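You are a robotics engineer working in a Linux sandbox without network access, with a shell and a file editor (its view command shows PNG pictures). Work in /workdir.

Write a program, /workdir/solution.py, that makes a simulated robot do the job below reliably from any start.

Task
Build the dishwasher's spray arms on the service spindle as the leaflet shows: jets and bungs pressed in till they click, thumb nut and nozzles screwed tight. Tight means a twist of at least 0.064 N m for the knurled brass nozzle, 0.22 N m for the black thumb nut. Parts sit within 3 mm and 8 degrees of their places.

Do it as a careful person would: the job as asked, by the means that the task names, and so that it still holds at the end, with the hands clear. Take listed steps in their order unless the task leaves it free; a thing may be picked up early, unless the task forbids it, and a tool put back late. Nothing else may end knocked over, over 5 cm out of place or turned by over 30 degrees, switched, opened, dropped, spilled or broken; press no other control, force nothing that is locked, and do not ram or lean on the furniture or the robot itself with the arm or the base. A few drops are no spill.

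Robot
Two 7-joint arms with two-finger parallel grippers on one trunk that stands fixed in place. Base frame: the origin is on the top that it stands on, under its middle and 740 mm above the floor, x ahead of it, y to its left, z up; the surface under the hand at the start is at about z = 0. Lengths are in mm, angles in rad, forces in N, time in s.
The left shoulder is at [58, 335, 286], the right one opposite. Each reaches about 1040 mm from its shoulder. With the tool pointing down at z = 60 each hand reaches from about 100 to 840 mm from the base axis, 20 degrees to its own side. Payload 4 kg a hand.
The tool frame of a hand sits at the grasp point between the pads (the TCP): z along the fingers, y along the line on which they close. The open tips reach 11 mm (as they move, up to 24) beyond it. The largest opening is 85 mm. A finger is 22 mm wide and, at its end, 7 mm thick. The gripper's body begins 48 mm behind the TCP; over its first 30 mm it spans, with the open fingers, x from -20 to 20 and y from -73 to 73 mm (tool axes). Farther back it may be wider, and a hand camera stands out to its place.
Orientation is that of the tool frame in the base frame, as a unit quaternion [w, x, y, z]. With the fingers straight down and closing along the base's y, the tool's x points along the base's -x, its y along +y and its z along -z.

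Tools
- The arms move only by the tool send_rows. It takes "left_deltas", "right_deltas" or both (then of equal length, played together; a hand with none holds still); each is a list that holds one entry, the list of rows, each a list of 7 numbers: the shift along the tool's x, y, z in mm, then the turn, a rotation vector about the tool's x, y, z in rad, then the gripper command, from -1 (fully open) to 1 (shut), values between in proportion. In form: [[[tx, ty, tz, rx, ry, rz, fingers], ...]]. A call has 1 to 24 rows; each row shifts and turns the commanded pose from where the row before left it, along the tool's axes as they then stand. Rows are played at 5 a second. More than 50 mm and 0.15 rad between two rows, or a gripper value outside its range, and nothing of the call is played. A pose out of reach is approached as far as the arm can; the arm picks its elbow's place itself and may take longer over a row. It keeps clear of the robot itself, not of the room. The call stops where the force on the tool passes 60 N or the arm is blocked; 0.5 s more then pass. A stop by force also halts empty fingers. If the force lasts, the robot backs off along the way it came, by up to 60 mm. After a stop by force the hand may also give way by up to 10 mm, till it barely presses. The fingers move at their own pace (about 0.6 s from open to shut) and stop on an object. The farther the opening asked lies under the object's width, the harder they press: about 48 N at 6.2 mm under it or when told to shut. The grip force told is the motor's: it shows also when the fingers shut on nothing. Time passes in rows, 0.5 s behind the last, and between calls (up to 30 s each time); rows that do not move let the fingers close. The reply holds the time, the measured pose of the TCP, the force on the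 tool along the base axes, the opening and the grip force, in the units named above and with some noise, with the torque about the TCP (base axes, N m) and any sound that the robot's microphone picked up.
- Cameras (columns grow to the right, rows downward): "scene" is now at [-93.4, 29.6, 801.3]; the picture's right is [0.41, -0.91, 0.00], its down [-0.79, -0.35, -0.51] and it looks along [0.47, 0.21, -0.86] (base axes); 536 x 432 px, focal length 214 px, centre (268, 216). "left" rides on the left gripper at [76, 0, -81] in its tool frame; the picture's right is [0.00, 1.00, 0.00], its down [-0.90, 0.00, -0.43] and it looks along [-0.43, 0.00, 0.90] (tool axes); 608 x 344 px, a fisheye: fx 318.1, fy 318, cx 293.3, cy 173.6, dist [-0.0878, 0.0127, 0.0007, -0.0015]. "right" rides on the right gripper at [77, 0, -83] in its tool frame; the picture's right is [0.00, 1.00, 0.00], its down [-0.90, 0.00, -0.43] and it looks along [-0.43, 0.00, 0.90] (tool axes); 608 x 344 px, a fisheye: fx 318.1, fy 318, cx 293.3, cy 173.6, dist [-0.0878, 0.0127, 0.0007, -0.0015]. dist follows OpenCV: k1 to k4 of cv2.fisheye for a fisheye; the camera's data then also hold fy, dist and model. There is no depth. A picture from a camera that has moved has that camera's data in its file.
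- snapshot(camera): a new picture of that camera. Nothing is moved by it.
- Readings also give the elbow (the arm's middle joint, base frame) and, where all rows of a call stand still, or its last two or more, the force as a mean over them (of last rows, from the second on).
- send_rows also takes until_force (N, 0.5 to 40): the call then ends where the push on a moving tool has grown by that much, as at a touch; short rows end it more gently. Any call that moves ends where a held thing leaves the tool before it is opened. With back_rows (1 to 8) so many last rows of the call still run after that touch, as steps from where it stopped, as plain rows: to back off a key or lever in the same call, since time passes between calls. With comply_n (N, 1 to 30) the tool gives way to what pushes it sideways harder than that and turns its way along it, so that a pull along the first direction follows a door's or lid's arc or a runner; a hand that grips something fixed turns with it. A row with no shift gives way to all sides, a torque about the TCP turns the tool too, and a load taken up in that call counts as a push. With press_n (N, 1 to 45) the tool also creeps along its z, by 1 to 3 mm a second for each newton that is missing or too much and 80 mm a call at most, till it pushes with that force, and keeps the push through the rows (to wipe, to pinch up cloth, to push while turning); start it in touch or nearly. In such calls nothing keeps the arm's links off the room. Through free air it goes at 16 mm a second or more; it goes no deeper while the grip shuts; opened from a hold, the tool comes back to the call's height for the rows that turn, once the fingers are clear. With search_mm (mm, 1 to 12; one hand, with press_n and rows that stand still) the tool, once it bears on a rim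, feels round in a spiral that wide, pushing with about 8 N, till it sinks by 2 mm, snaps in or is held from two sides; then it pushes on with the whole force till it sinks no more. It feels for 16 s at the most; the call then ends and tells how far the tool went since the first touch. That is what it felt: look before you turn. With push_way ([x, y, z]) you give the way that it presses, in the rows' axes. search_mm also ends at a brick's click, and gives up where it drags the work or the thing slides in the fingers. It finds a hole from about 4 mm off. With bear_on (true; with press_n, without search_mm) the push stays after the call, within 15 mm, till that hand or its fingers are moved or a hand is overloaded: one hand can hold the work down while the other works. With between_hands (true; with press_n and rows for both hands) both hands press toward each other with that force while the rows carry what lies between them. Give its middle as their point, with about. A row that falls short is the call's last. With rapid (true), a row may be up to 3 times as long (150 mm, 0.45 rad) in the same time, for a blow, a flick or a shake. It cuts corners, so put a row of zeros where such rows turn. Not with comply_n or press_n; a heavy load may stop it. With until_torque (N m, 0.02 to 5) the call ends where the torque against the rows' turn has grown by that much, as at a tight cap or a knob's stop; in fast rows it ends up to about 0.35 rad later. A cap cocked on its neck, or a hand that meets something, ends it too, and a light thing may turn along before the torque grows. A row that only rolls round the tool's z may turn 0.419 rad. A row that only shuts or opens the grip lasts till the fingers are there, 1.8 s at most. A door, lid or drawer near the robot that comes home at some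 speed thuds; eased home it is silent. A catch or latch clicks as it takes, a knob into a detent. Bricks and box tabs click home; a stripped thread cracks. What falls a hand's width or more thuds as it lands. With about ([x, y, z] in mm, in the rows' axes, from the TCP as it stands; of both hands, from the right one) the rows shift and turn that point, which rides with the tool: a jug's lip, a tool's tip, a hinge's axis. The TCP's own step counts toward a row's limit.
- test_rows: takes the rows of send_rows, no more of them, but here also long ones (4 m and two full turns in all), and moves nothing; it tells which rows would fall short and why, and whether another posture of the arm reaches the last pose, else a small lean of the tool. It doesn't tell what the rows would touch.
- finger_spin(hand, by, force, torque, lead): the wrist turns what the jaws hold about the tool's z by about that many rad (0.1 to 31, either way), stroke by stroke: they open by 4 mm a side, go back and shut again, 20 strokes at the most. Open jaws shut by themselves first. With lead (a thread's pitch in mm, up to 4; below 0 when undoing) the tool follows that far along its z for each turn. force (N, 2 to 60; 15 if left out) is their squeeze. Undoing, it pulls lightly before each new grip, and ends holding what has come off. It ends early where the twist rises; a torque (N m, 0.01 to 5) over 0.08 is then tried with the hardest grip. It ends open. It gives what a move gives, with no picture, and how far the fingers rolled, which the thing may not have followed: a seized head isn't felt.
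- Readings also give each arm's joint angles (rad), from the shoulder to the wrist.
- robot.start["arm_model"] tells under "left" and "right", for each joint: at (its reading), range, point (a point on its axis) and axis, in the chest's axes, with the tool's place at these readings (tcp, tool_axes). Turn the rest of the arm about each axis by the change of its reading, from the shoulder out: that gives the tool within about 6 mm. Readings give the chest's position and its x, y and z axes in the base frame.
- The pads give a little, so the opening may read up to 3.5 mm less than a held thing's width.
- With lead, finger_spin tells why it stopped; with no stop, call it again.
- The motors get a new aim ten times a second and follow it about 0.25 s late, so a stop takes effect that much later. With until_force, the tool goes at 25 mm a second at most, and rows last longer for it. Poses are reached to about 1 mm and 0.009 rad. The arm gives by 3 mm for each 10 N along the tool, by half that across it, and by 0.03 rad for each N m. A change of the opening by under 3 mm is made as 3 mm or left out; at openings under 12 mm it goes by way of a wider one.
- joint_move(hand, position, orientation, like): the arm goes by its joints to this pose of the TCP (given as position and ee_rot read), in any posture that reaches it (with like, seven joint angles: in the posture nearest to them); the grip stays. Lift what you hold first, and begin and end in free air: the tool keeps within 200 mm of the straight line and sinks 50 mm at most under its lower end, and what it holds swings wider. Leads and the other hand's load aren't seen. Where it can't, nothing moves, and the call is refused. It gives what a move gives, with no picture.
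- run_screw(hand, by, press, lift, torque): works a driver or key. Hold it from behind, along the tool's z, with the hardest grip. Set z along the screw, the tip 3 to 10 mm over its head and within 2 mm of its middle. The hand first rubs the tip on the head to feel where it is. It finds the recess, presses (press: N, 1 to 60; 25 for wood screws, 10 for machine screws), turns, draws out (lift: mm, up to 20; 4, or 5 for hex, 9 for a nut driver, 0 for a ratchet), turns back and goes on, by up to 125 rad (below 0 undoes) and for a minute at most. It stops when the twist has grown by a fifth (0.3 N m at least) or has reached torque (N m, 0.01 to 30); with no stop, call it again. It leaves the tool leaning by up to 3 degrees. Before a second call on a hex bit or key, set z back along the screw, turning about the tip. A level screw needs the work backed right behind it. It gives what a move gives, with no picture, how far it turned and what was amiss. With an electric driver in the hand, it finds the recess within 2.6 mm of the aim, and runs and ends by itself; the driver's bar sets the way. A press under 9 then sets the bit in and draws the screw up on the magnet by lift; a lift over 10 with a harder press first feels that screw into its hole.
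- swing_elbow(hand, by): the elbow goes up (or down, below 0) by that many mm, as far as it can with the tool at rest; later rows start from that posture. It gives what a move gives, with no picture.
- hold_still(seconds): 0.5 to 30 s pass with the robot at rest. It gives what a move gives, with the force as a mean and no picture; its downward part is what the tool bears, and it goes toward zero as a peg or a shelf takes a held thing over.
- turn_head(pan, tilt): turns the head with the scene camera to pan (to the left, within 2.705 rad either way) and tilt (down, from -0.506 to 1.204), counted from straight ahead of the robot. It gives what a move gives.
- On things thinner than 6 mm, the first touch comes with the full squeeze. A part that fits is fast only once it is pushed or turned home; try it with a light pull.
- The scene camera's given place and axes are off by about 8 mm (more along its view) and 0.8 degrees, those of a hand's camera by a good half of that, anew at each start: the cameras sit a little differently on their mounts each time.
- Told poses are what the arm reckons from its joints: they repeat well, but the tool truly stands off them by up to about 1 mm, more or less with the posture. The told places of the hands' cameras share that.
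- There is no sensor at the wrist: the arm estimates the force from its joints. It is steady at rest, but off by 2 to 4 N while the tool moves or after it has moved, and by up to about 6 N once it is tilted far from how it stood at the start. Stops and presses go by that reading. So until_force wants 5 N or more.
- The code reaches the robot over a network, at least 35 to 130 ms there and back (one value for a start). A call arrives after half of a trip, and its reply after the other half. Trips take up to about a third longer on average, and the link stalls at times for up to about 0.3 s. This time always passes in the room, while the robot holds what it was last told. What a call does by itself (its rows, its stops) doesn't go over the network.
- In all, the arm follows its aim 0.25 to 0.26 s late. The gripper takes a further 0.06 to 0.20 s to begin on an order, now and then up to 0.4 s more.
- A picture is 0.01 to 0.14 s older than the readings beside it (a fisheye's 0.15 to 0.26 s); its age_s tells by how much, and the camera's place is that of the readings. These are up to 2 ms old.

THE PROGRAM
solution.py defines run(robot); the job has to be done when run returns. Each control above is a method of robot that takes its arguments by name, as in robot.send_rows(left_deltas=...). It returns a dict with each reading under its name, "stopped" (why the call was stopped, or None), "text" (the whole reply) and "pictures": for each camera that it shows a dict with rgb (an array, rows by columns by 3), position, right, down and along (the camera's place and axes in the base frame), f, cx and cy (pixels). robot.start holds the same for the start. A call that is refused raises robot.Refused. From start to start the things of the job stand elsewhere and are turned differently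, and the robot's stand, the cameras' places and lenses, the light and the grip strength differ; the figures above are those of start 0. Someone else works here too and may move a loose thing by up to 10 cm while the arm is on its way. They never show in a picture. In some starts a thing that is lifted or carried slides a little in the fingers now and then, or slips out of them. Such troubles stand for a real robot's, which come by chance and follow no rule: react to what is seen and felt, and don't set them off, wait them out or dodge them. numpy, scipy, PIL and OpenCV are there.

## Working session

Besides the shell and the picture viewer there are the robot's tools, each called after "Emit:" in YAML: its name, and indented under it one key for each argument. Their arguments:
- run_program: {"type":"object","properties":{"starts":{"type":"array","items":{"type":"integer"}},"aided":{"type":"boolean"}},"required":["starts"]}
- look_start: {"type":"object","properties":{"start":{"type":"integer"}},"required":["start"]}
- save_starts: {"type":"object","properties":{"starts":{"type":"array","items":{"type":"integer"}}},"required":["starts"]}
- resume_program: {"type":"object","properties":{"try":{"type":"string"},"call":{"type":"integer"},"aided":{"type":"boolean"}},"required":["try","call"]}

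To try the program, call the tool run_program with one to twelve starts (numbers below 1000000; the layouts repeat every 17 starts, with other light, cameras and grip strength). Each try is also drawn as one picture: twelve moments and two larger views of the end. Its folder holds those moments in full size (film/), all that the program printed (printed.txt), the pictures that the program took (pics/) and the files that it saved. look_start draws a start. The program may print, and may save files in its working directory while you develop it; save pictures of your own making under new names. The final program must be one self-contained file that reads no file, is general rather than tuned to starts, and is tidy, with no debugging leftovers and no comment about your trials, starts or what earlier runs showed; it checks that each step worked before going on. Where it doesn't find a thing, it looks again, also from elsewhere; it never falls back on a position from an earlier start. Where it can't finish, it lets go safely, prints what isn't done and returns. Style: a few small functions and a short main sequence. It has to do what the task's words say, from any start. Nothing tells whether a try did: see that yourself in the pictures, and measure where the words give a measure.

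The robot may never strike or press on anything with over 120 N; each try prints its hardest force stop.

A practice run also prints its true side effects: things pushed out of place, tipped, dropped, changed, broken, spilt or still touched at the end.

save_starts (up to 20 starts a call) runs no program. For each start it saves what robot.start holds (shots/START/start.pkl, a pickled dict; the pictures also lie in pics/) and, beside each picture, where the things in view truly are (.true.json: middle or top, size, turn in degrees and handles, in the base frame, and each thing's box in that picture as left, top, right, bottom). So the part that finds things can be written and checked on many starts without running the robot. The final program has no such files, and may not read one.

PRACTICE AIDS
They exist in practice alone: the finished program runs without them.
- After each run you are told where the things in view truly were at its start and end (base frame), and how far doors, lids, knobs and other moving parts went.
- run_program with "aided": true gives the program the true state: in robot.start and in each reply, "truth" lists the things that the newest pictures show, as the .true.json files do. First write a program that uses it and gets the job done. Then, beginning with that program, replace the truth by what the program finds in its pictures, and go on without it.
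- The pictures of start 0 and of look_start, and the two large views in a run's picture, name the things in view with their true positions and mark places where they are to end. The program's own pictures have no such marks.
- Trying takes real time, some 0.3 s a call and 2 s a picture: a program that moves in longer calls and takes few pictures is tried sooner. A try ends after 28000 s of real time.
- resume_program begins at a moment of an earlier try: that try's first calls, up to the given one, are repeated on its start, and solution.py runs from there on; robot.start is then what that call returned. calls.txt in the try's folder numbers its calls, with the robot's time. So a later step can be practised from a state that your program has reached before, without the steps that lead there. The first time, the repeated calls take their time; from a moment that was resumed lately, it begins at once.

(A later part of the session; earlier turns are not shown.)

```bash
cd /workdir && cat src/d_vision.py src/e_find.py src/f_plan.py; cat build.sh mk.sh
```

```text
# ---------------------------------------------------------------- pictures

MIRRORING = ("grey", "white", "black")      # the sides of such things take on the green of the bench


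def ramp(value, none, full):
    return np.clip((value - none) / (full - none), 0, 1)


class View:
    """A hand camera's picture, with its colours taken relative to the green of the bench."""

    def __init__(self, arm, picture):
        self.arm = arm
        self.mount = frame(picture["position"], np.transpose([picture[k] for k in ("right", "down", "along")]))
        self.focal, self.centre = np.array([picture["f"], picture["fy"]]), np.array([picture["cx"], picture["cy"]])
        self.bend = [*picture["dist"][::-1], 1]
        rgb = cv2.GaussianBlur(picture["rgb"].astype(np.float32), (0, 0), 0.6)
        self.seen = cv2.erode(self.free_field(rgb), np.ones((7, 7), np.uint8), borderValue=0).astype(np.float32)
        red, green, blue = cv2.split(rgb / self.bench_colour(rgb[self.seen > 0]))
        self.light = (red + green + blue) / 3
        self.purple = ((red + blue) / 2 - green) / (self.light + 0.1)
        self.warm = (red - blue) / (self.light + 0.1)
        bench = (1 - self.share("any")) * self.seen
        self.light /= (cv2.blur(self.light * bench, (61, 61)) + 0.03) / (cv2.blur(bench, (61, 61)) + 0.03)

    def free_field(self, rgb):
        """The pixels inside the lens circle that the fingers leave free."""
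        free = np.ones(rgb.shape[:2], np.uint8)
        _, labels = cv2.connectedComponents((cv2.blur(rgb, (3, 3)).max(2) < 6).astype(np.uint8))
        free[np.isin(labels, labels[[0, 0, -1, -1], [0, -1, 0, -1]]) & (labels > 0)] = 0
        balls = carried(self.arm.pose, hand_balls(round(self.arm.opening))[:-len(HAND)])
        sizes = (balls[:, 3] + 4) * self.focal[0] / np.linalg.norm(balls[:, :3] - self.pose[:3, 3], axis=1)
        for (u, v), size in zip(self.project(balls[:, :3]), sizes):
            cv2.circle(free, (int(u), int(v)), int(size), 0, -1)
        return free

    def hide(self, solids):
        """Leaves out of the picture what some solids cover."""
        a = np.radians(np.arange(22.5, 360, 45))
        ring = np.column_stack([np.cos(a), np.sin(a), 0 * a])
        for middle, half, radius in solids:
            corners = (np.array(list(product((-1, -0.5, 0, 0.5, 1), (-1, 1), (-1, 1))))[:, None] * half + ring * (radius + 1.5))
            pixels = self.project(apply(middle, corners.reshape(-1, 3)))
            cv2.fillConvexPoly(self.seen, cv2.convexHull(pixels.astype(np.int32)), 0)

    @staticmethod
    def bench_colour(pixels):
        pixels = pixels[::5] + 1
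        tint = pixels / pixels[:, 1:2]
        green = (pixels[:, 1] > 45) & (tint[:, 0] < 1.03) & (tint[:, 2] < 0.95) & (tint[:, 0] + tint[:, 2] < 1.8)
        if green.sum() < 200:
            return np.float32([125, 138, 107])
        return np.median(tint[green], 0) * np.percentile(pixels[green, 1], 70).astype(np.float32)

    @property
    def pose(self):
        return self.mount @ self.arm.lens

    def project(self, points):
        pose = self.pose
        local = (points - pose[:3, 3]) @ pose[:3, :3]
        out = np.hypot(local[..., 0], local[..., 1]) + 1e-9
        tilt = np.minimum(np.arctan2(out, local[..., 2]), 1.5)
        return local[..., :2] * (tilt * np.polyval(self.bend, tilt ** 2) / out)[..., None] * self.focal + self.centre

    def share(self, colour):
        """How well each pixel has a colour, from 0 to 1."""
        purple, warm, light = self.purple, self.warm, self.light
        if colour == "blue":
            return ramp(-warm, 0.25, 0.7)
        if colour == "red":
            return ramp(purple, 0.22, 0.42) * ramp(warm, 0.2, 0.6)
        if colour == "brass":
            return ramp(warm - 3 * purple, 0.25, 0.85)
        if colour == "wood":
            return ramp(warm, 0.2, 0.5)
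        if colour == "any":
            return np.maximum(ramp(purple, 0.02, 0.11), ramp(np.abs(warm), 0.2, 0.5))
        top = ramp(purple, 0.05, 0.125)
        if colour == "grey":
            return top
        return top * ramp(np.abs(warm), 0.5, 0.3) * (ramp(light, 1, 0.7) if colour == "black" else ramp(light, 0.8, 1.5))


def sample(image, pixels):
    return cv2.remap(image, pixels.astype(np.float32), None, cv2.INTER_LINEAR)


def outline(view, kind, pose):
    """Points on a thing's silhouette, their pixels, and the way out of it there."""
    eye, hulls, found = view.pose[:3, 3], [], []
    for piece in kind.pieces:
        corners = apply(pose, piece)
        if kind.colour in MIRRORING and abs(pose[2, 2]) > 0.8:
            corners = corners[(piece[:, 2] > 0) == (pose[2, 2] > 0)]
        flat = ((corners - eye)[:, :2] * eye[2] / (eye[2] - corners[:, 2:])).astype(np.float32)
        order = cv2.convexHull(flat, returnPoints=False).ravel()
        hulls.append(np.column_stack([corners, flat])[[*order, order[0]]])
    for hull in hulls:
        along = np.append(0, np.linalg.norm(np.diff(hull[:, 3:], axis=0), axis=1).cumsum())
        stops = np.linspace(0, along[-1], int(min(along[-1] / 1.5, 150)), endpoint=False)
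        points = np.column_stack([np.interp(stops, along, column) for column in hull.T])
        pixels = view.project(points[:, :3])
        ways = unit(np.roll(pixels, -1, 0) - np.roll(pixels, 1, 0))[:, ::-1] * [-1, 1]
        outer = [all(cv2.pointPolygonTest(other[:, 3:].astype(np.float32), point[3:].tolist(), False) < 0
                     for other in hulls if other is not hull) for point in points]
        found.append(np.column_stack([points[:, :3], pixels, ways])[outer])
    return np.split(np.vstack(found), [3, 5], 1)


def edges(view, share, kind, pose, within):
    """For the visible points of the silhouette: how far out the picture's edge lies, and how clear it is."""
    points, pixels, ways = outline(view, kind, pose)
    steps = np.arange(-within - 3, within + 3.1, 0.25)
    lines = pixels[:, None] + ways[:, None] * steps[:, None]
    seen = sample(view.seen, lines[:, len(steps) // 2 + np.array([-8, 8])]).min(1) > 0.99
    slope = np.arange(-12, 13) * np.exp(-(np.arange(-12, 13) / 6.5) ** 2)
    drop = -ndimage.correlate1d(sample(share, lines), slope / slope[13:].sum())[:, 12:-12]
    drop *= sample(view.seen, lines)[:, 12:-12]
    best = (drop * (1 - 0.4 * (steps[12:-12] / within) ** 2)).argmax(1)
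    return points[seen], ways[seen], steps[12:-12][best][seen], drop[np.arange(len(best)), best][seen]


def match(kind, pose, shares):
    """How clearly a thing shows at a pose, from 0 to 1; shares holds the colour's share for each view."""
    clear, weights = [], []
    for view, share in shares.items():
        _, _, miss, drop = edges(view, share, kind, pose, 2.5)
        ray = view.pose[:3, 3] - pose[:3, 3]
        if len(miss) > 10:
            glare = np.clip(np.median(miss), -1.25, 0.5)
            clear += list(ramp(drop, 0.1, 0.65) * np.exp(-(miss - glare) ** 2))
            weights += [unit(ray)[2] ** 2 / (ray @ ray)] * len(miss)
    return np.average(clear, weights=weights) if len(clear) > 15 else 0.0


def fit(kind, pose, shares, within=(6, 3, 1.5), roam=50, rise=0.1, lean=0.2, lens_of=None):
    """Lays a thing's silhouette on the edges in the pictures, searching so many mm to either side.

    roam, rise and lean tell how far its place, height and tilt may give.
    With lens_of, that arm's camera mount is fitted too.
    """
    lens = [8, 8, 8, 0.02, 0.02, 0.02] if lens_of else [1e-6] * 6
    stiff = np.array([roam, roam, rise, np.radians(lean), np.radians(lean), roam / 100, *lens, 1]) ** -2.0
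    total = np.zeros(13)
    for span in within:
        middle, rows, misses, clear = apply(pose, kind.middle), [], [], []
        for view, share in shares.items():
            eye, axes = view.pose[:3, 3], view.pose[:3, :3]
            width = round(max(span * view.focal[0] / np.linalg.norm(eye - middle), 2))
            points, ways, miss, drop = edges(view, share, kind, pose, width)
            slope = np.einsum("nkj,nj->nk", view.project(points[:, None] + np.eye(3)) - view.project(points)[:, None], ways)
            rows.append(np.column_stack([slope, np.cross(points - middle, slope), -slope @ axes,
                                         -np.cross(points - eye, slope) @ axes, np.ones(len(points))]))
            misses.append(miss)
            clear.append(ramp(drop, 0.15, 0.6))
        rows, misses, clear = np.vstack(rows), np.concatenate(misses) - total[12], np.concatenate(clear)
        step = np.zeros(13)
        for tolerance in span * np.array([2, 1, 0.6, 0.4, 0.4]):
            weights = clear / (1 + ((misses - rows @ step) / tolerance) ** 2) ** 2
            step = np.linalg.solve(rows.T * weights @ rows + np.diag(stiff), rows.T @ (weights * misses) - stiff * total)
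        total += step
        pose = frame(middle + step[:3], Rotation.from_rotvec(step[3:6]).as_matrix()) @ shift(*-middle) @ pose
        if lens_of:
            lens_of.lens = lens_of.lens @ frame(step[6:9], Rotation.from_rotvec(step[9:12]).as_matrix())
    return pose


# ---------------------------------------------------------------- finding things

PLAN = np.stack(np.meshgrid(np.arange(-20, 760, 2.0), np.arange(-800, 1100, 2.0), [0], indexing="ij"), -1)[:, :, 0]


def plan_of(kind, views):
    """Where on the bench a kind's colour lies, as seen from above."""
    total, weights, level = 0, 0.02, PLAN + UP * (kind.height if kind.colour in MIRRORING else 11)
    for view in views:
        pixels = view.project(level)
        weight = sample(view.seen, pixels) * unit(view.pose[:3, 3] - level)[..., 2].astype(np.float32) ** 4
        total, weights = total + weight * sample(view.share(kind.colour), pixels), weights + weight
    return total / weights


def spots(kind, plan):
    """Places (x, y, heading) at which a plan looks like a kind's footprint, best first."""
    size, scores = int(kind.span / 2) + 9, []
    headings = [0] if kind.round else np.arange(-90, 90, 5)
    for a in headings:
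        body = np.zeros((2 * size + 1,) * 2, np.uint8)
        corners = apply(turn("z", a), np.vstack(kind.pieces))[:, 1::-1] / 2 + size
        cv2.fillConvexPoly(body, cv2.convexHull(corners.round().astype(np.int32)), 1)
        away = ndimage.distance_transform_edt(1 - body)
        rim = (away > 2) & (away < 7)
        scores.append(cv2.filter2D(plan, -1, body / body.sum() - rim / rim.sum()))
    best = np.max(scores, 0)
    peaks = np.argwhere((best == ndimage.maximum_filter(best, int(kind.width / 2))) & (best > 0.15))
    return [(*PLAN[i, j, :2], headings[np.argmax([score[i, j] for score in scores])])
            for i, j in sorted(peaks, key=lambda peak: -best[tuple(peak)])]


def lying(kind, x, y, floor, a):
    """A round part on its side with its head towards a; its own x points up."""
    return shift(x, y, floor + kind.width / 2) @ turn("z", a + 180) @ turn("y", -90) @ shift(z=-kind.height / 2)


def rolled_up(pose):
    """A round part's pose, turned about its axis so that its own x points up as far as it can."""
    return pose @ turn("z", heading(pose[2]))


def rests(kind, x, y, floor, a):
    """The ways a thing may have come to rest at a place."""
    poses = [shift(x, y, floor) @ turn("z", a)]
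    if kind.round:
        poses += [lying(kind, x, y, floor, a) for a in range(0, 360 if len(kind.pieces) > 1 else 180, 45)]
    if kind.round and len(kind.pieces) > 1:
        poses.append(shift(x, y, floor + kind.height) @ DOWN)
    return poses


def clearest(views, colour, point, count=4):
    """The views that show a point best, each with its share of a colour."""
    rays = {view: view.pose[:3, 3] - point for view in views if sample(view.seen, view.project(point[None, None]))[0, 0]}
    ranked = sorted(rays, key=lambda view: np.linalg.norm(rays[view]) / unit(rays[view])[2])
    return {view: view.share(colour) for view in ranked[:count]}


def identify(kind, views, spot, things):
    """The best pose for a thing of a kind near a spot, and how clearly it shows there."""
    x, y, a = spot
    shares = clearest(views, kind.colour, np.array([x, y, 11.0]), 4 if kind.round else 8)
    if not shares:
        return None, 0
    under = [(thing.kind.height, thing.inside([x, y, 0])) for thing in things if not thing.kind.hold]
    floors = [z for z, depth in under if depth > -3] + ([0] if all(depth < 10 for _, depth in under) else [])
    within = (6, 4, 3, 1.5) if kind.round else (14, 8, 4, 2, 1.5)
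    poses = [fit(kind, pose, shares, within) for floor in floors for pose in rests(kind, x, y, floor, a)]
    score, pose = max(((match(kind, pose, shares) - 0.08 * (pose[2, 2] < -0.8), pose) for pose in poses), key=lambda pair: pair[0])
    if not kind.round:
        return pose, score
    leaning = fit(kind, pose, shares, (4, 3, 2, 1.5), rise=4, lean=20)
    if angle(leaning[:3, 2], pose[:3, 2]) > 10 and match(kind, leaning, shares) > score + 0.12:
        return rolled_up(leaning), match(kind, leaning, shares)
    return rolled_up(pose), score


def detect(kind, count, views, things, allowed):
    """Up to so many things of a kind that are none of the known things."""
    def free(x, y, others):
        return clearance(np.array([x, y, 11, 3.0]), [s for t in others if t.loose or not kind.round or kind.colour in MIRRORING for s in t.solids]) > 0

    places = [spot for spot in spots(kind, plan_of(kind, views)) if allowed(*spot[:2]) and free(*spot[:2], things)]
    found = []
    for pose, score in sorted((identify(kind, views, spot, things) for spot in places[:count + 3]), key=lambda pair: -pair[1]):
        if score > 0.45 and len(found) < count and free(*apply(pose, kind.middle)[:2], found):
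            found.append(Thing(kind, pose, kind.hold > 0, tuple(views)))
    return found


def covered(thing):
    """The cells of the bench under a thing and just around it."""
    local = np.abs(apply(inv(thing.pose), FLOOR + thing.middle * UP) - thing.kind.middle)
    return (local < thing.kind.size / 2 + 12).all(-1)


def clutter(views, things):
    """How high something may stand on each cell of the bench, leaving out the known things."""
    benches = {view: cv2.erode(np.uint8((cv2.blur(view.share("any"), (3, 3)) < 0.3) * view.seen), np.ones((5, 5)))
               for view in views}
    heights, standing = np.zeros(FLOOR.shape[:2]), np.ones(FLOOR.shape[:2], bool)
    for thing in things:
        standing &= ~covered(thing)
    for z in np.arange(CELL / 2, TALLEST, CELL):
        for view, bench in benches.items():
            u, v = np.clip(view.project(FLOOR[standing] + UP * z), 0, np.subtract(bench.shape[::-1], 1)).astype(int).T
            standing[standing] = bench[v, u] == 0
        heights += standing * CELL
    return heights


# ---------------------------------------------------------------- planning

TRAVEL = 155    # the height of the finger tips on their way from one place to the next
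HOVER = 45      # how far above a grip the hand looks at the thing
SKIM = 1.3      # the finger tips' distance from what a thing lies on


@dataclass
class Grip:
    pose: np.ndarray    # of the tool in the thing's frame
    width: float
    cost: float = 0

    @property
    def free_foot(self):
        """How far the thing's foot stands out below the fingers."""
        return apply(self.pose, [[x, 0, reach(self.width)] for x in (-PAD, PAD)])[:, 2].min()


@dataclass
class Descent:
    """How an arm brings its hand straight down to a pose."""
    arm: Arm
    pose: np.ndarray
    top: np.ndarray
    joints: np.ndarray
    opening: float
    cost: float


def cheapest(options):
    return min(filter(None, options), key=lambda option: option.cost, default=None)


def pinch(width, tilt, x, z):
    """The tool leaning by tilt from z towards x, with the lower corner of the finger tips at (x, z)."""
    return shift(x, 0, z) @ turn("y", tilt) @ DOWN @ shift(PAD, 0, -reach(width))


def aliases(kind, pose):
    """The poses in which a thing looks the same."""
    if abs(pose[2, 2]) > 0.5:
        return [pose @ turn("z", a) for a in range(0, 360, 10 if kind.round else 180)]
    return [pose] if len(kind.pieces) > 1 else [pose, pose @ shift(z=kind.height) @ turn("x", 180)]


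def building_grips(kind, pose):
    """Grips that leave a part's foot free."""
    width, flip = kind.width, turn("z", 180)
    if not kind.round:
        return [Grip(pinch(width, tilt, x + PAD, kind.hold), width, abs(x) / 60 + abs(tilt) / 40)
                for tilt, x in product((0, 20, 35), (-70, -40, -25, 25, 40, 70))]
    if pose[2, 2] > 0.5:
        return [Grip(pinch(width, 0, PAD, kind.hold), width)] + [
            Grip(pinch(width, tilt, x, kind.hold) @ side, width, tilt / 50)
            for (tilt, x), side in product(((18, 7), (32, 4), (45, 3)), (np.eye(4), flip))]
    if pose[2, 2] > -0.5:
        return [Grip(pinch(width, tilt, 2 * PAD * np.cos(np.radians(tilt)) - width / 2 + SKIM, z), width, 0.5 * (z < 8))
                for tilt, z in ((58, 5.5), (65, 5.5), (69, 8.5), (74, 8.5), (80, 8.5))]
    return []


def moving_grips(kind, pose):
    """Grips that only serve to take a thing somewhere else."""
    sides = np.eye(4), turn("z", 180)
    if pose[2, 2] < -0.5:
        return [Grip(pinch(kind.width, 135, SKIM - kind.width / 2, kind.height - 17) @ side, kind.width) for side in sides]
    if pose[2, 2] > 0.5:
        return building_grips(kind, pose)
    corners, grips = np.vstack(kind.pieces), []
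    for a, (tilt, x), side in product(range(0, 360, 15), ((0, 11), (0, 16), (10, 9), (20, 6), (30, 4), (40, 2)), sides):
        ground = shift(-kind.width / 2, 0, 0.55 * kind.height) @ turn("y", 90) @ turn("z", a)
        across = apply(inv(ground), corners)[:, 1]
        width = np.ptp(across)
        for roll in (0, 12, -12) if tilt < 20 else (0,):
            axle = ground @ shift(0, across.min() + width / 2, kind.width / 2) @ turn("x", roll)
            grips.append(Grip(axle @ pinch(width, tilt, x, SKIM + abs(roll) / 3 - kind.width / 2) @ side, width,
                              tilt / 50 + (x > PAD) / 2 + abs(roll) / 10 + 1.5 * (a % 90 > 0) + 0.7 * (a % 180 > 0)))
    return grips


def descent(scene, arm, pose, width, thing=None, cost=0.0):
    """How an arm gets its fingers round something of a width, or None."""
    gap = partial(scene.gap, skip=thing)
    top = shift(z=max(TRAVEL - apply(pose, UP * reach(width))[2], 60)) @ pose
    way = [top, shift(z=HOVER) @ pose, pose]
    if not np.isfinite(arm.posture(way, arm.joints)[1]):
        return None
    for spare in (14, 7) if width else (0,):
        hand = hand_balls(round(width + spare))
        room = gap(carried([shift(z=h) @ pose for h in (4, 12, 25, 45, 70, 100)], hand))
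        if room > (4 if spare > 7 else 1.2) and gap(carried(pose, hand)) > 0.2:
            joints, effort = arm.posture(way, arm.joints, gap)
            cramp = 0.4 * max(5 - room, 0) + 0.4 * (spare == 7)
            return None if joints is None else Descent(arm, pose, top, joints, width + spare, cost + effort + cramp)
    return None


def descent_to(scene, arm, grip, kind, pose, thing=None):
    """The best descent that puts a grip on a thing at a pose."""
    return cheapest(descent(scene, arm, alias @ grip.pose, grip.width, thing, grip.cost) for alias in aliases(kind, pose))


@dataclass
class Carry:
    thing: Thing
    grip: Grip
    take: Descent
    leave: Descent

    @property
    def cost(self):
        return self.take.cost + self.leave.cost + 0.7 * self.take.arm.parked


def seatings(scene, seat, attitude):
    """For a part that stands or lies so: the grips with which it can be seated, each with its descent."""
    options = [(grip, descent_to(scene, arm, grip, seat.kind, seat.pose(scene.stand, seat.lowest(grip))))
               for arm, grip in product(scene.ready, building_grips(seat.kind, attitude))]
    return sorted((option for option in options if option[1]), key=lambda option: option[1].cost)


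def best_carry(scene, thing, pose, options):
    """The best way to take a thing from a pose to its seat, or None."""
    best = None
    for grip, leave in options:
        if best is None or leave.cost + grip.cost < best.cost:
            take = descent_to(scene, leave.arm, grip, thing.kind, pose, thing)
            best = cheapest([best, take and Carry(thing, grip, take, leave)])
    return best


def plan_building(scene, seat, things):
    """The best way to take one of some things straight to a seat, or None."""
    attitudes = {round(thing.pose[2, 2]): thing.pose for thing in things}
    options = {up: seatings(scene, seat, pose) for up, pose in attitudes.items()}
    return cheapest(best_carry(scene, thing, thing.pose, options[round(thing.pose[2, 2])]) for thing in things)


def free_poses(scene, arm, thing, attitude):
    """For one roomy place on the bench after another, the poses in which a thing could be left there."""
    kind, y = thing.kind, scene.stand.middle[1]
    x_half, y_half = np.array([kind.span, kind.span if kind.round else kind.width / 2]) + 40
    footprint = fill((-x_half, x_half), (-y_half, y_half), (3, 19), 8)
    places = np.array([(x, y + dy, 0) for x in range(180, 521, 30) for dy in range(-390, 391, 30)])
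    effort = (np.abs(np.linalg.norm((places - arm.shoulder)[:, :2], axis=1) - 430)
              + 0.4 * np.linalg.norm(places - thing.middle, axis=1))
    for place in places[effort.argsort()]:
        grounds = [shift(*place) @ turn("z", a) for a in range(0, 360, 360 if kind.round and attitude[2, 2] > 0.5 else 30)]
        poses = [ground @ attitude for ground in grounds if scene.gap(carried(ground, footprint), thing) > 2]
        if poses:
            yield poses


def plan_leaving(scene, arm, thing, grip, seat):
    """The best descent that leaves a thing on the free bench, such that it can be taken from there to a seat."""
    attitude = np.eye(4) if thing.pose[2, 2] > 0.5 else lying(thing.kind, 0, 0, 0, 0)
    options = seatings(scene, seat, attitude)
    for poses in islice(free_poses(scene, arm, thing, attitude), 0, 90, 3):
        leaves = []
        for pose in poses:
            leave = descent_to(scene, arm, grip, thing.kind, pose, thing)
            onward = leave and best_carry(scene, thing, pose, options)
            if onward:
                leave.cost += onward.cost
                leaves.append(leave)
        if leaves:
            return cheapest(leaves)
    return None


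def plan_moving(scene, thing, seat):
    """A way to move a thing to where it is easier to take, or None."""
    takes = []
    for grip in sorted(moving_grips(thing.kind, thing.pose), key=lambda grip: grip.cost):
        if len(takes) > 3 and grip.cost > min(cost for cost, _, _ in takes):
            break
        for arm in scene.ready:
            take = descent_to(scene, arm, grip, thing.kind, thing.pose, thing)
            if take:
                takes.append((take.cost + 0.7 * arm.parked, grip, take))
    for _, grip, take in sorted(takes, key=lambda option: option[0])[:4]:
        leave = plan_leaving(scene, take.arm, thing, grip, seat)
        if leave:
            return Carry(thing, grip, take, leave)
    return None
cat /workdir/src/[a-z]_*.py > /workdir/sol.py
sh /workdir/build.sh; cat /workdir/sol.py /workdir/dev.py > /workdir/solution.py; python3 -m pyflakes /workdir/sol.py 2>/dev/null; python3 -c "import ast;ast.parse(open('/workdir/solution.py').read())"
```

```bash
cd /workdir && sh mk.sh; ls runs | tail -12
```

```text
022_start17
022_start23
022_start26
022_start28
023_start17
023_start18
023_start20
023_start21
023_start23
023_start26
023_start28
023_start32
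```

Emit:
run_program:
  starts: [17,18,20,21]
  aided: true

```text
start 17: the program ran to its end; ended at 598 s after 263 calls; force stops 0; side effects: none; picture: runs/024_start17/film.png
truly, at the start (base frame, mm): bearing ring middle [505.0, -30.0, 5.0], turned 156.0 degrees; grey wash arm middle [245.0, 311.0, 11.0], turned -92.0 degrees; spacer sleeve middle [319.0, 129.0, 15.0], turned 95.0 degrees; steel rinse arm middle [293.0, 27.0, 7.0], turned -21.0 degrees; blue jet middle [306.0, 262.0, 8.0], turned 116.0 degrees; blue jet middle [325.0, 358.0, 8.0], turned 77.0 degrees; blue jet middle [249.0, 657.0, 8.0], turned -9.0 degrees; blue jet middle [515.0, 487.0, 8.0], turned -127.0 degrees; blue jet middle [445.0, 602.0, 8.0], turned 141.0 degrees; blue jet middle [444.0, 381.0, 16.0], turned -174.0 degrees; red bung middle [473.0, 541.0, 11.0], turned -35.0 degrees; red bung middle [156.0, 381.0, 11.0], turned 125.0 degrees; knurled brass nozzle middle [304.0, 189.0, 10.0], turned 9.0 degrees; knurled brass nozzle middle [406.0, 280.0, 18.0], turned -176.0 degrees; black thumb nut middle [182.0, 153.0, 9.0], turned -86.0 degrees; short divider middle [335.0, -168.0, 36.0], turned 0.0 degrees
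truly, at the end (base frame, mm): grey wash arm middle [390.0, 320.0, 48.0], turned -90.0 degrees; spacer sleeve middle [319.0, 129.0, 15.0], turned 95.0 degrees; steel rinse arm middle [293.0, 27.0, 7.0], turned -21.0 degrees; blue jet middle [390.0, 240.0, 63.0], turned -59.0 degrees; blue jet middle [389.0, 433.0, 63.0], turned 162.0 degrees; blue jet middle [390.0, 275.0, 63.0], turned -62.0 degrees; blue jet middle [390.0, 365.0, 63.0], turned 62.0 degrees; blue jet middle [389.0, 400.0, 63.0], turned 88.0 degrees; blue jet middle [575.0, 478.0, 8.0], turned 72.0 degrees; red bung middle [473.0, 541.0, 11.0], turned -35.0 degrees; red bung middle [156.0, 381.0, 11.0], turned 125.0 degrees; knurled brass nozzle middle [304.0, 189.0, 10.0], turned 9.0 degrees; knurled brass nozzle middle [244.0, -33.0, 10.0], turned 60.0 degrees; black thumb nut middle [182.0, 153.0, 9.0], turned -86.0 degrees; orange beaker middle [262.0, -675.0, 40.0], turned 0.0 degrees; orange beaker middle [262.0, -763.0, 40.0], turned 0.0 degrees
131 setback: the jet slipped
521 setback: the jet has shifted
563 setback: no hand gets at the jet
568 setback: no hand gets at the jet
568 setback: no hand gets at the jet
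568 setback: no hand gets at the jet
568 setback: no hand gets at the jet
568 setback: no hand gets at the jet
568 setback: no hand gets at the jet
Stopped, as no hand gets at the jet. Not done: jet, bung, bung, spacer sleeve, rinse arm, thumb nut, nozzle, nozzle
time 598, cpu 63

start 18: the program ran to its end; ended at 280 s after 130 calls; force stops 0; side effects: wa arm is still touched; picture: runs/024_start18/film.png
truly, at the start (base frame, mm): bearing ring middle [395.0, -112.0, 5.0], turned -52.0 degrees; grey wash arm middle [210.0, 134.0, 11.0], turned -86.0 degrees; spacer sleeve middle [279.0, 108.0, 15.0], turned 171.0 degrees; steel rinse arm middle [311.0, -192.0, 7.0], turned 90.0 degrees; blue jet middle [302.0, 234.0, 8.0], turned 123.0 degrees; blue jet middle [273.0, 544.0, 8.0], turned 40.0 degrees; blue jet middle [418.0, 278.0, 16.0], turned -94.0 degrees; blue jet middle [295.0, 331.0, 8.0], turned -122.0 degrees; blue jet middle [441.0, 207.0, 16.0], turned 14.0 degrees; blue jet middle [425.0, 99.0, 16.0], turned 98.0 degrees; red bung middle [384.0, 547.0, 11.0], turned -129.0 degrees; red bung middle [190.0, 375.0, 11.0], turned 110.0 degrees; knurled brass nozzle middle [422.0, -26.0, 9.0], turned 105.0 degrees; knurled brass nozzle middle [386.0, -223.0, 10.0], turned 164.0 degrees; black thumb nut middle [317.0, -42.0, 9.0], turned 148.0 degrees; spray arm leaflet middle [632.0, 286.0, 133.0], turned -82.0 degrees
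truly, at the end (base frame, mm): bearing ring middle [390.0, 169.0, 33.0], turned -35.0 degrees; grey wash arm middle [283.0, -700.0, 323.0], turned -180.0 degrees; spacer sleeve middle [279.0, 108.0, 15.0], turned 171.0 degrees; steel rinse arm middle [311.0, -192.0, 7.0], turned 90.0 degrees; blue jet middle [302.0, 234.0, 8.0], turned 123.0 degrees; blue jet middle [273.0, 544.0, 8.0], turned 40.0 degrees; blue jet middle [485.0, -160.0, 8.0], turned -76.0 degrees; blue jet middle [295.0, 331.0, 8.0], turned -122.0 degrees; blue jet middle [182.0, -101.0, 8.0], turned 0.0 degrees; blue jet middle [488.0, 557.0, 8.0], turned 0.0 degrees; red bung middle [384.0, 547.0, 11.0], turned -129.0 degrees; red bung middle [190.0, 375.0, 11.0], turned 110.0 degrees; knurled brass nozzle middle [422.0, -26.0, 9.0], turned 105.0 degrees; knurled brass nozzle middle [386.0, -223.0, 10.0], turned 164.0 degrees; black thumb nut middle [317.0, -42.0, 9.0], turned 148.0 degrees; orange beaker middle [262.0, -825.0, 40.0], turned 0.0 degrees
267 setback: the wash arm does not find its way in
Stopped, as there is no place to put the wash arm. Not done: wash arm, jet, jet, jet, jet, jet, jet, bung, bung, spacer sleeve, rinse arm, thumb nut, nozzle, nozzle
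time 280, cpu 31

start 20: the program ran to its end; ended at 166 s after 74 calls; force stops 0; side effects: none; picture: runs/024_start20/film.png
truly, at the start (base frame, mm): bearing ring middle [253.0, -77.0, 5.0], turned 86.0 degrees; grey wash arm middle [170.0, 116.0, 11.0], turned -60.0 degrees; spacer sleeve middle [361.0, -279.0, 15.0], turned -112.0 degrees; steel rinse arm middle [472.0, -316.0, 7.0], turned 97.0 degrees; blue jet middle [465.0, 385.0, 8.0], turned 125.0 degrees; blue jet middle [474.0, 303.0, 8.0], turned -59.0 degrees; blue jet middle [515.0, 150.0, 8.0], turned -138.0 degrees; blue jet middle [233.0, 303.0, 8.0], turned 123.0 degrees; blue jet middle [425.0, 14.0, 16.0], turned 69.0 degrees; blue jet middle [497.0, 197.0, 8.0], turned -4.0 degrees; red bung middle [157.0, 351.0, 11.0], turned -125.0 degrees; red bung middle [356.0, 425.0, 11.0], turned 132.0 degrees; knurled brass nozzle middle [242.0, -196.0, 10.0], turned 41.0 degrees; knurled brass nozzle middle [403.0, -173.0, 9.0], turned 178.0 degrees; black thumb nut middle [206.0, -290.0, 9.0], turned 156.0 degrees; spray arm leaflet middle [627.0, 181.0, 133.0], turned -89.0 degrees
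truly, at the end (base frame, mm): bearing ring middle [258.0, -121.0, 5.0], turned 130.0 degrees; grey wash arm middle [170.0, 116.0, 11.0], turned -60.0 degrees; spacer sleeve middle [361.0, -279.0, 15.0], turned -112.0 degrees; steel rinse arm middle [472.0, -316.0, 7.0], turned 97.0 degrees; blue jet middle [465.0, 385.0, 8.0], turned 125.0 degrees; blue jet middle [474.0, 303.0, 8.0], turned -59.0 degrees; blue jet middle [515.0, 150.0, 8.0], turned -138.0 degrees; blue jet middle [233.0, 303.0, 8.0], turned 123.0 degrees; blue jet middle [234.0, 154.0, 8.0], turned -150.0 degrees; blue jet middle [497.0, 197.0, 8.0], turned -4.0 degrees; red bung middle [157.0, 351.0, 11.0], turned -125.0 degrees; red bung middle [356.0, 425.0, 11.0], turned 132.0 degrees; knurled brass nozzle middle [242.0, -196.0, 10.0], turned 41.0 degrees; knurled brass nozzle middle [403.0, -173.0, 9.0], turned 178.0 degrees; black thumb nut middle [206.0, -290.0, 9.0], turned 156.0 degrees; small blue beaker rack middle [312.0, -720.0, 57.0], turned -90.0 degrees
152 setback: the bearing ring does not go down
Stopped, as stopped (right hand): the held thing left the tool; the commanded pose is now the measured one. Not done: bearing ring, wash arm, jet, jet, jet, jet, jet, jet, bung, bung, spacer sleeve, rinse arm, thumb nut, nozzle, nozzle
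time 166, cpu 23

start 21: the program ran to its end; ended at 1350 s after 520 calls; force stops 0; side effects: none; picture: runs/024_start21/film.png
truly, at the start (base frame, mm): bearing ring middle [135.0, 34.0, 5.0], turned 47.0 degrees; grey wash arm middle [150.0, 137.0, 11.0], turned 7.0 degrees; spacer sleeve middle [482.0, -356.0, 15.0], turned 115.0 degrees; steel rinse arm middle [221.0, -163.0, 7.0], turned -83.0 degrees; blue jet middle [362.0, 226.0, 16.0], turned 127.0 degrees; blue jet middle [371.0, 119.0, 16.0], turned 81.0 degrees; blue jet middle [308.0, 440.0, 8.0], turned -71.0 degrees; blue jet middle [239.0, 218.0, 8.0], turned -103.0 degrees; blue jet middle [164.0, 251.0, 8.0], turned -78.0 degrees; blue jet middle [264.0, 59.0, 8.0], turned 76.0 degrees; red bung middle [355.0, 382.0, 11.0], turned 147.0 degrees; red bung middle [225.0, 375.0, 10.0], turned -105.0 degrees; knurled brass nozzle middle [518.0, 158.0, 10.0], turned 178.0 degrees; knurled brass nozzle middle [313.0, -34.0, 10.0], turned -137.0 degrees; black thumb nut middle [156.0, -91.0, 9.0], turned 170.0 degrees; spray arm leaflet middle [653.0, 56.0, 133.0], turned -91.0 degrees
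truly, at the end (base frame, mm): bearing ring middle [390.0, 70.0, 33.0], turned 142.0 degrees; grey wash arm middle [390.0, 70.0, 48.0], turned 90.0 degrees; spacer sleeve middle [390.0, 69.0, 74.0], turned 101.0 degrees; steel rinse arm middle [390.0, 70.0, 96.0], turned 0.0 degrees; blue jet middle [390.0, 25.0, 63.0], turned -18.0 degrees; blue jet middle [390.0, 115.0, 63.0], turned -167.0 degrees; blue jet middle [390.0, 150.0, 63.0], turned 171.0 degrees; blue jet middle [390.0, 183.0, 63.0], turned 152.0 degrees; blue jet middle [390.0, -10.0, 63.0], turned -50.0 degrees; red bung middle [390.0, 216.0, 61.0], turned 170.0 degrees; red bung middle [391.0, -76.0, 61.0], turned -48.0 degrees; knurled brass nozzle middle [473.0, 70.0, 109.0], turned -52.0 degrees; knurled brass nozzle middle [307.0, 69.0, 109.0], turned 90.0 degrees; black thumb nut middle [390.0, 70.0, 112.0], turned 9.0 degrees; small blue beaker rack middle [312.0, -720.0, 57.0], turned -90.0 degrees; long divider middle [335.0, -522.0, 36.0], turned 0.0 degrees
514 setback: the jet has shifted
692 setback: the spacer sleeve is no longer there
1033 setback: the nozzle does not find its way in
time 1350, cpu 45
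```

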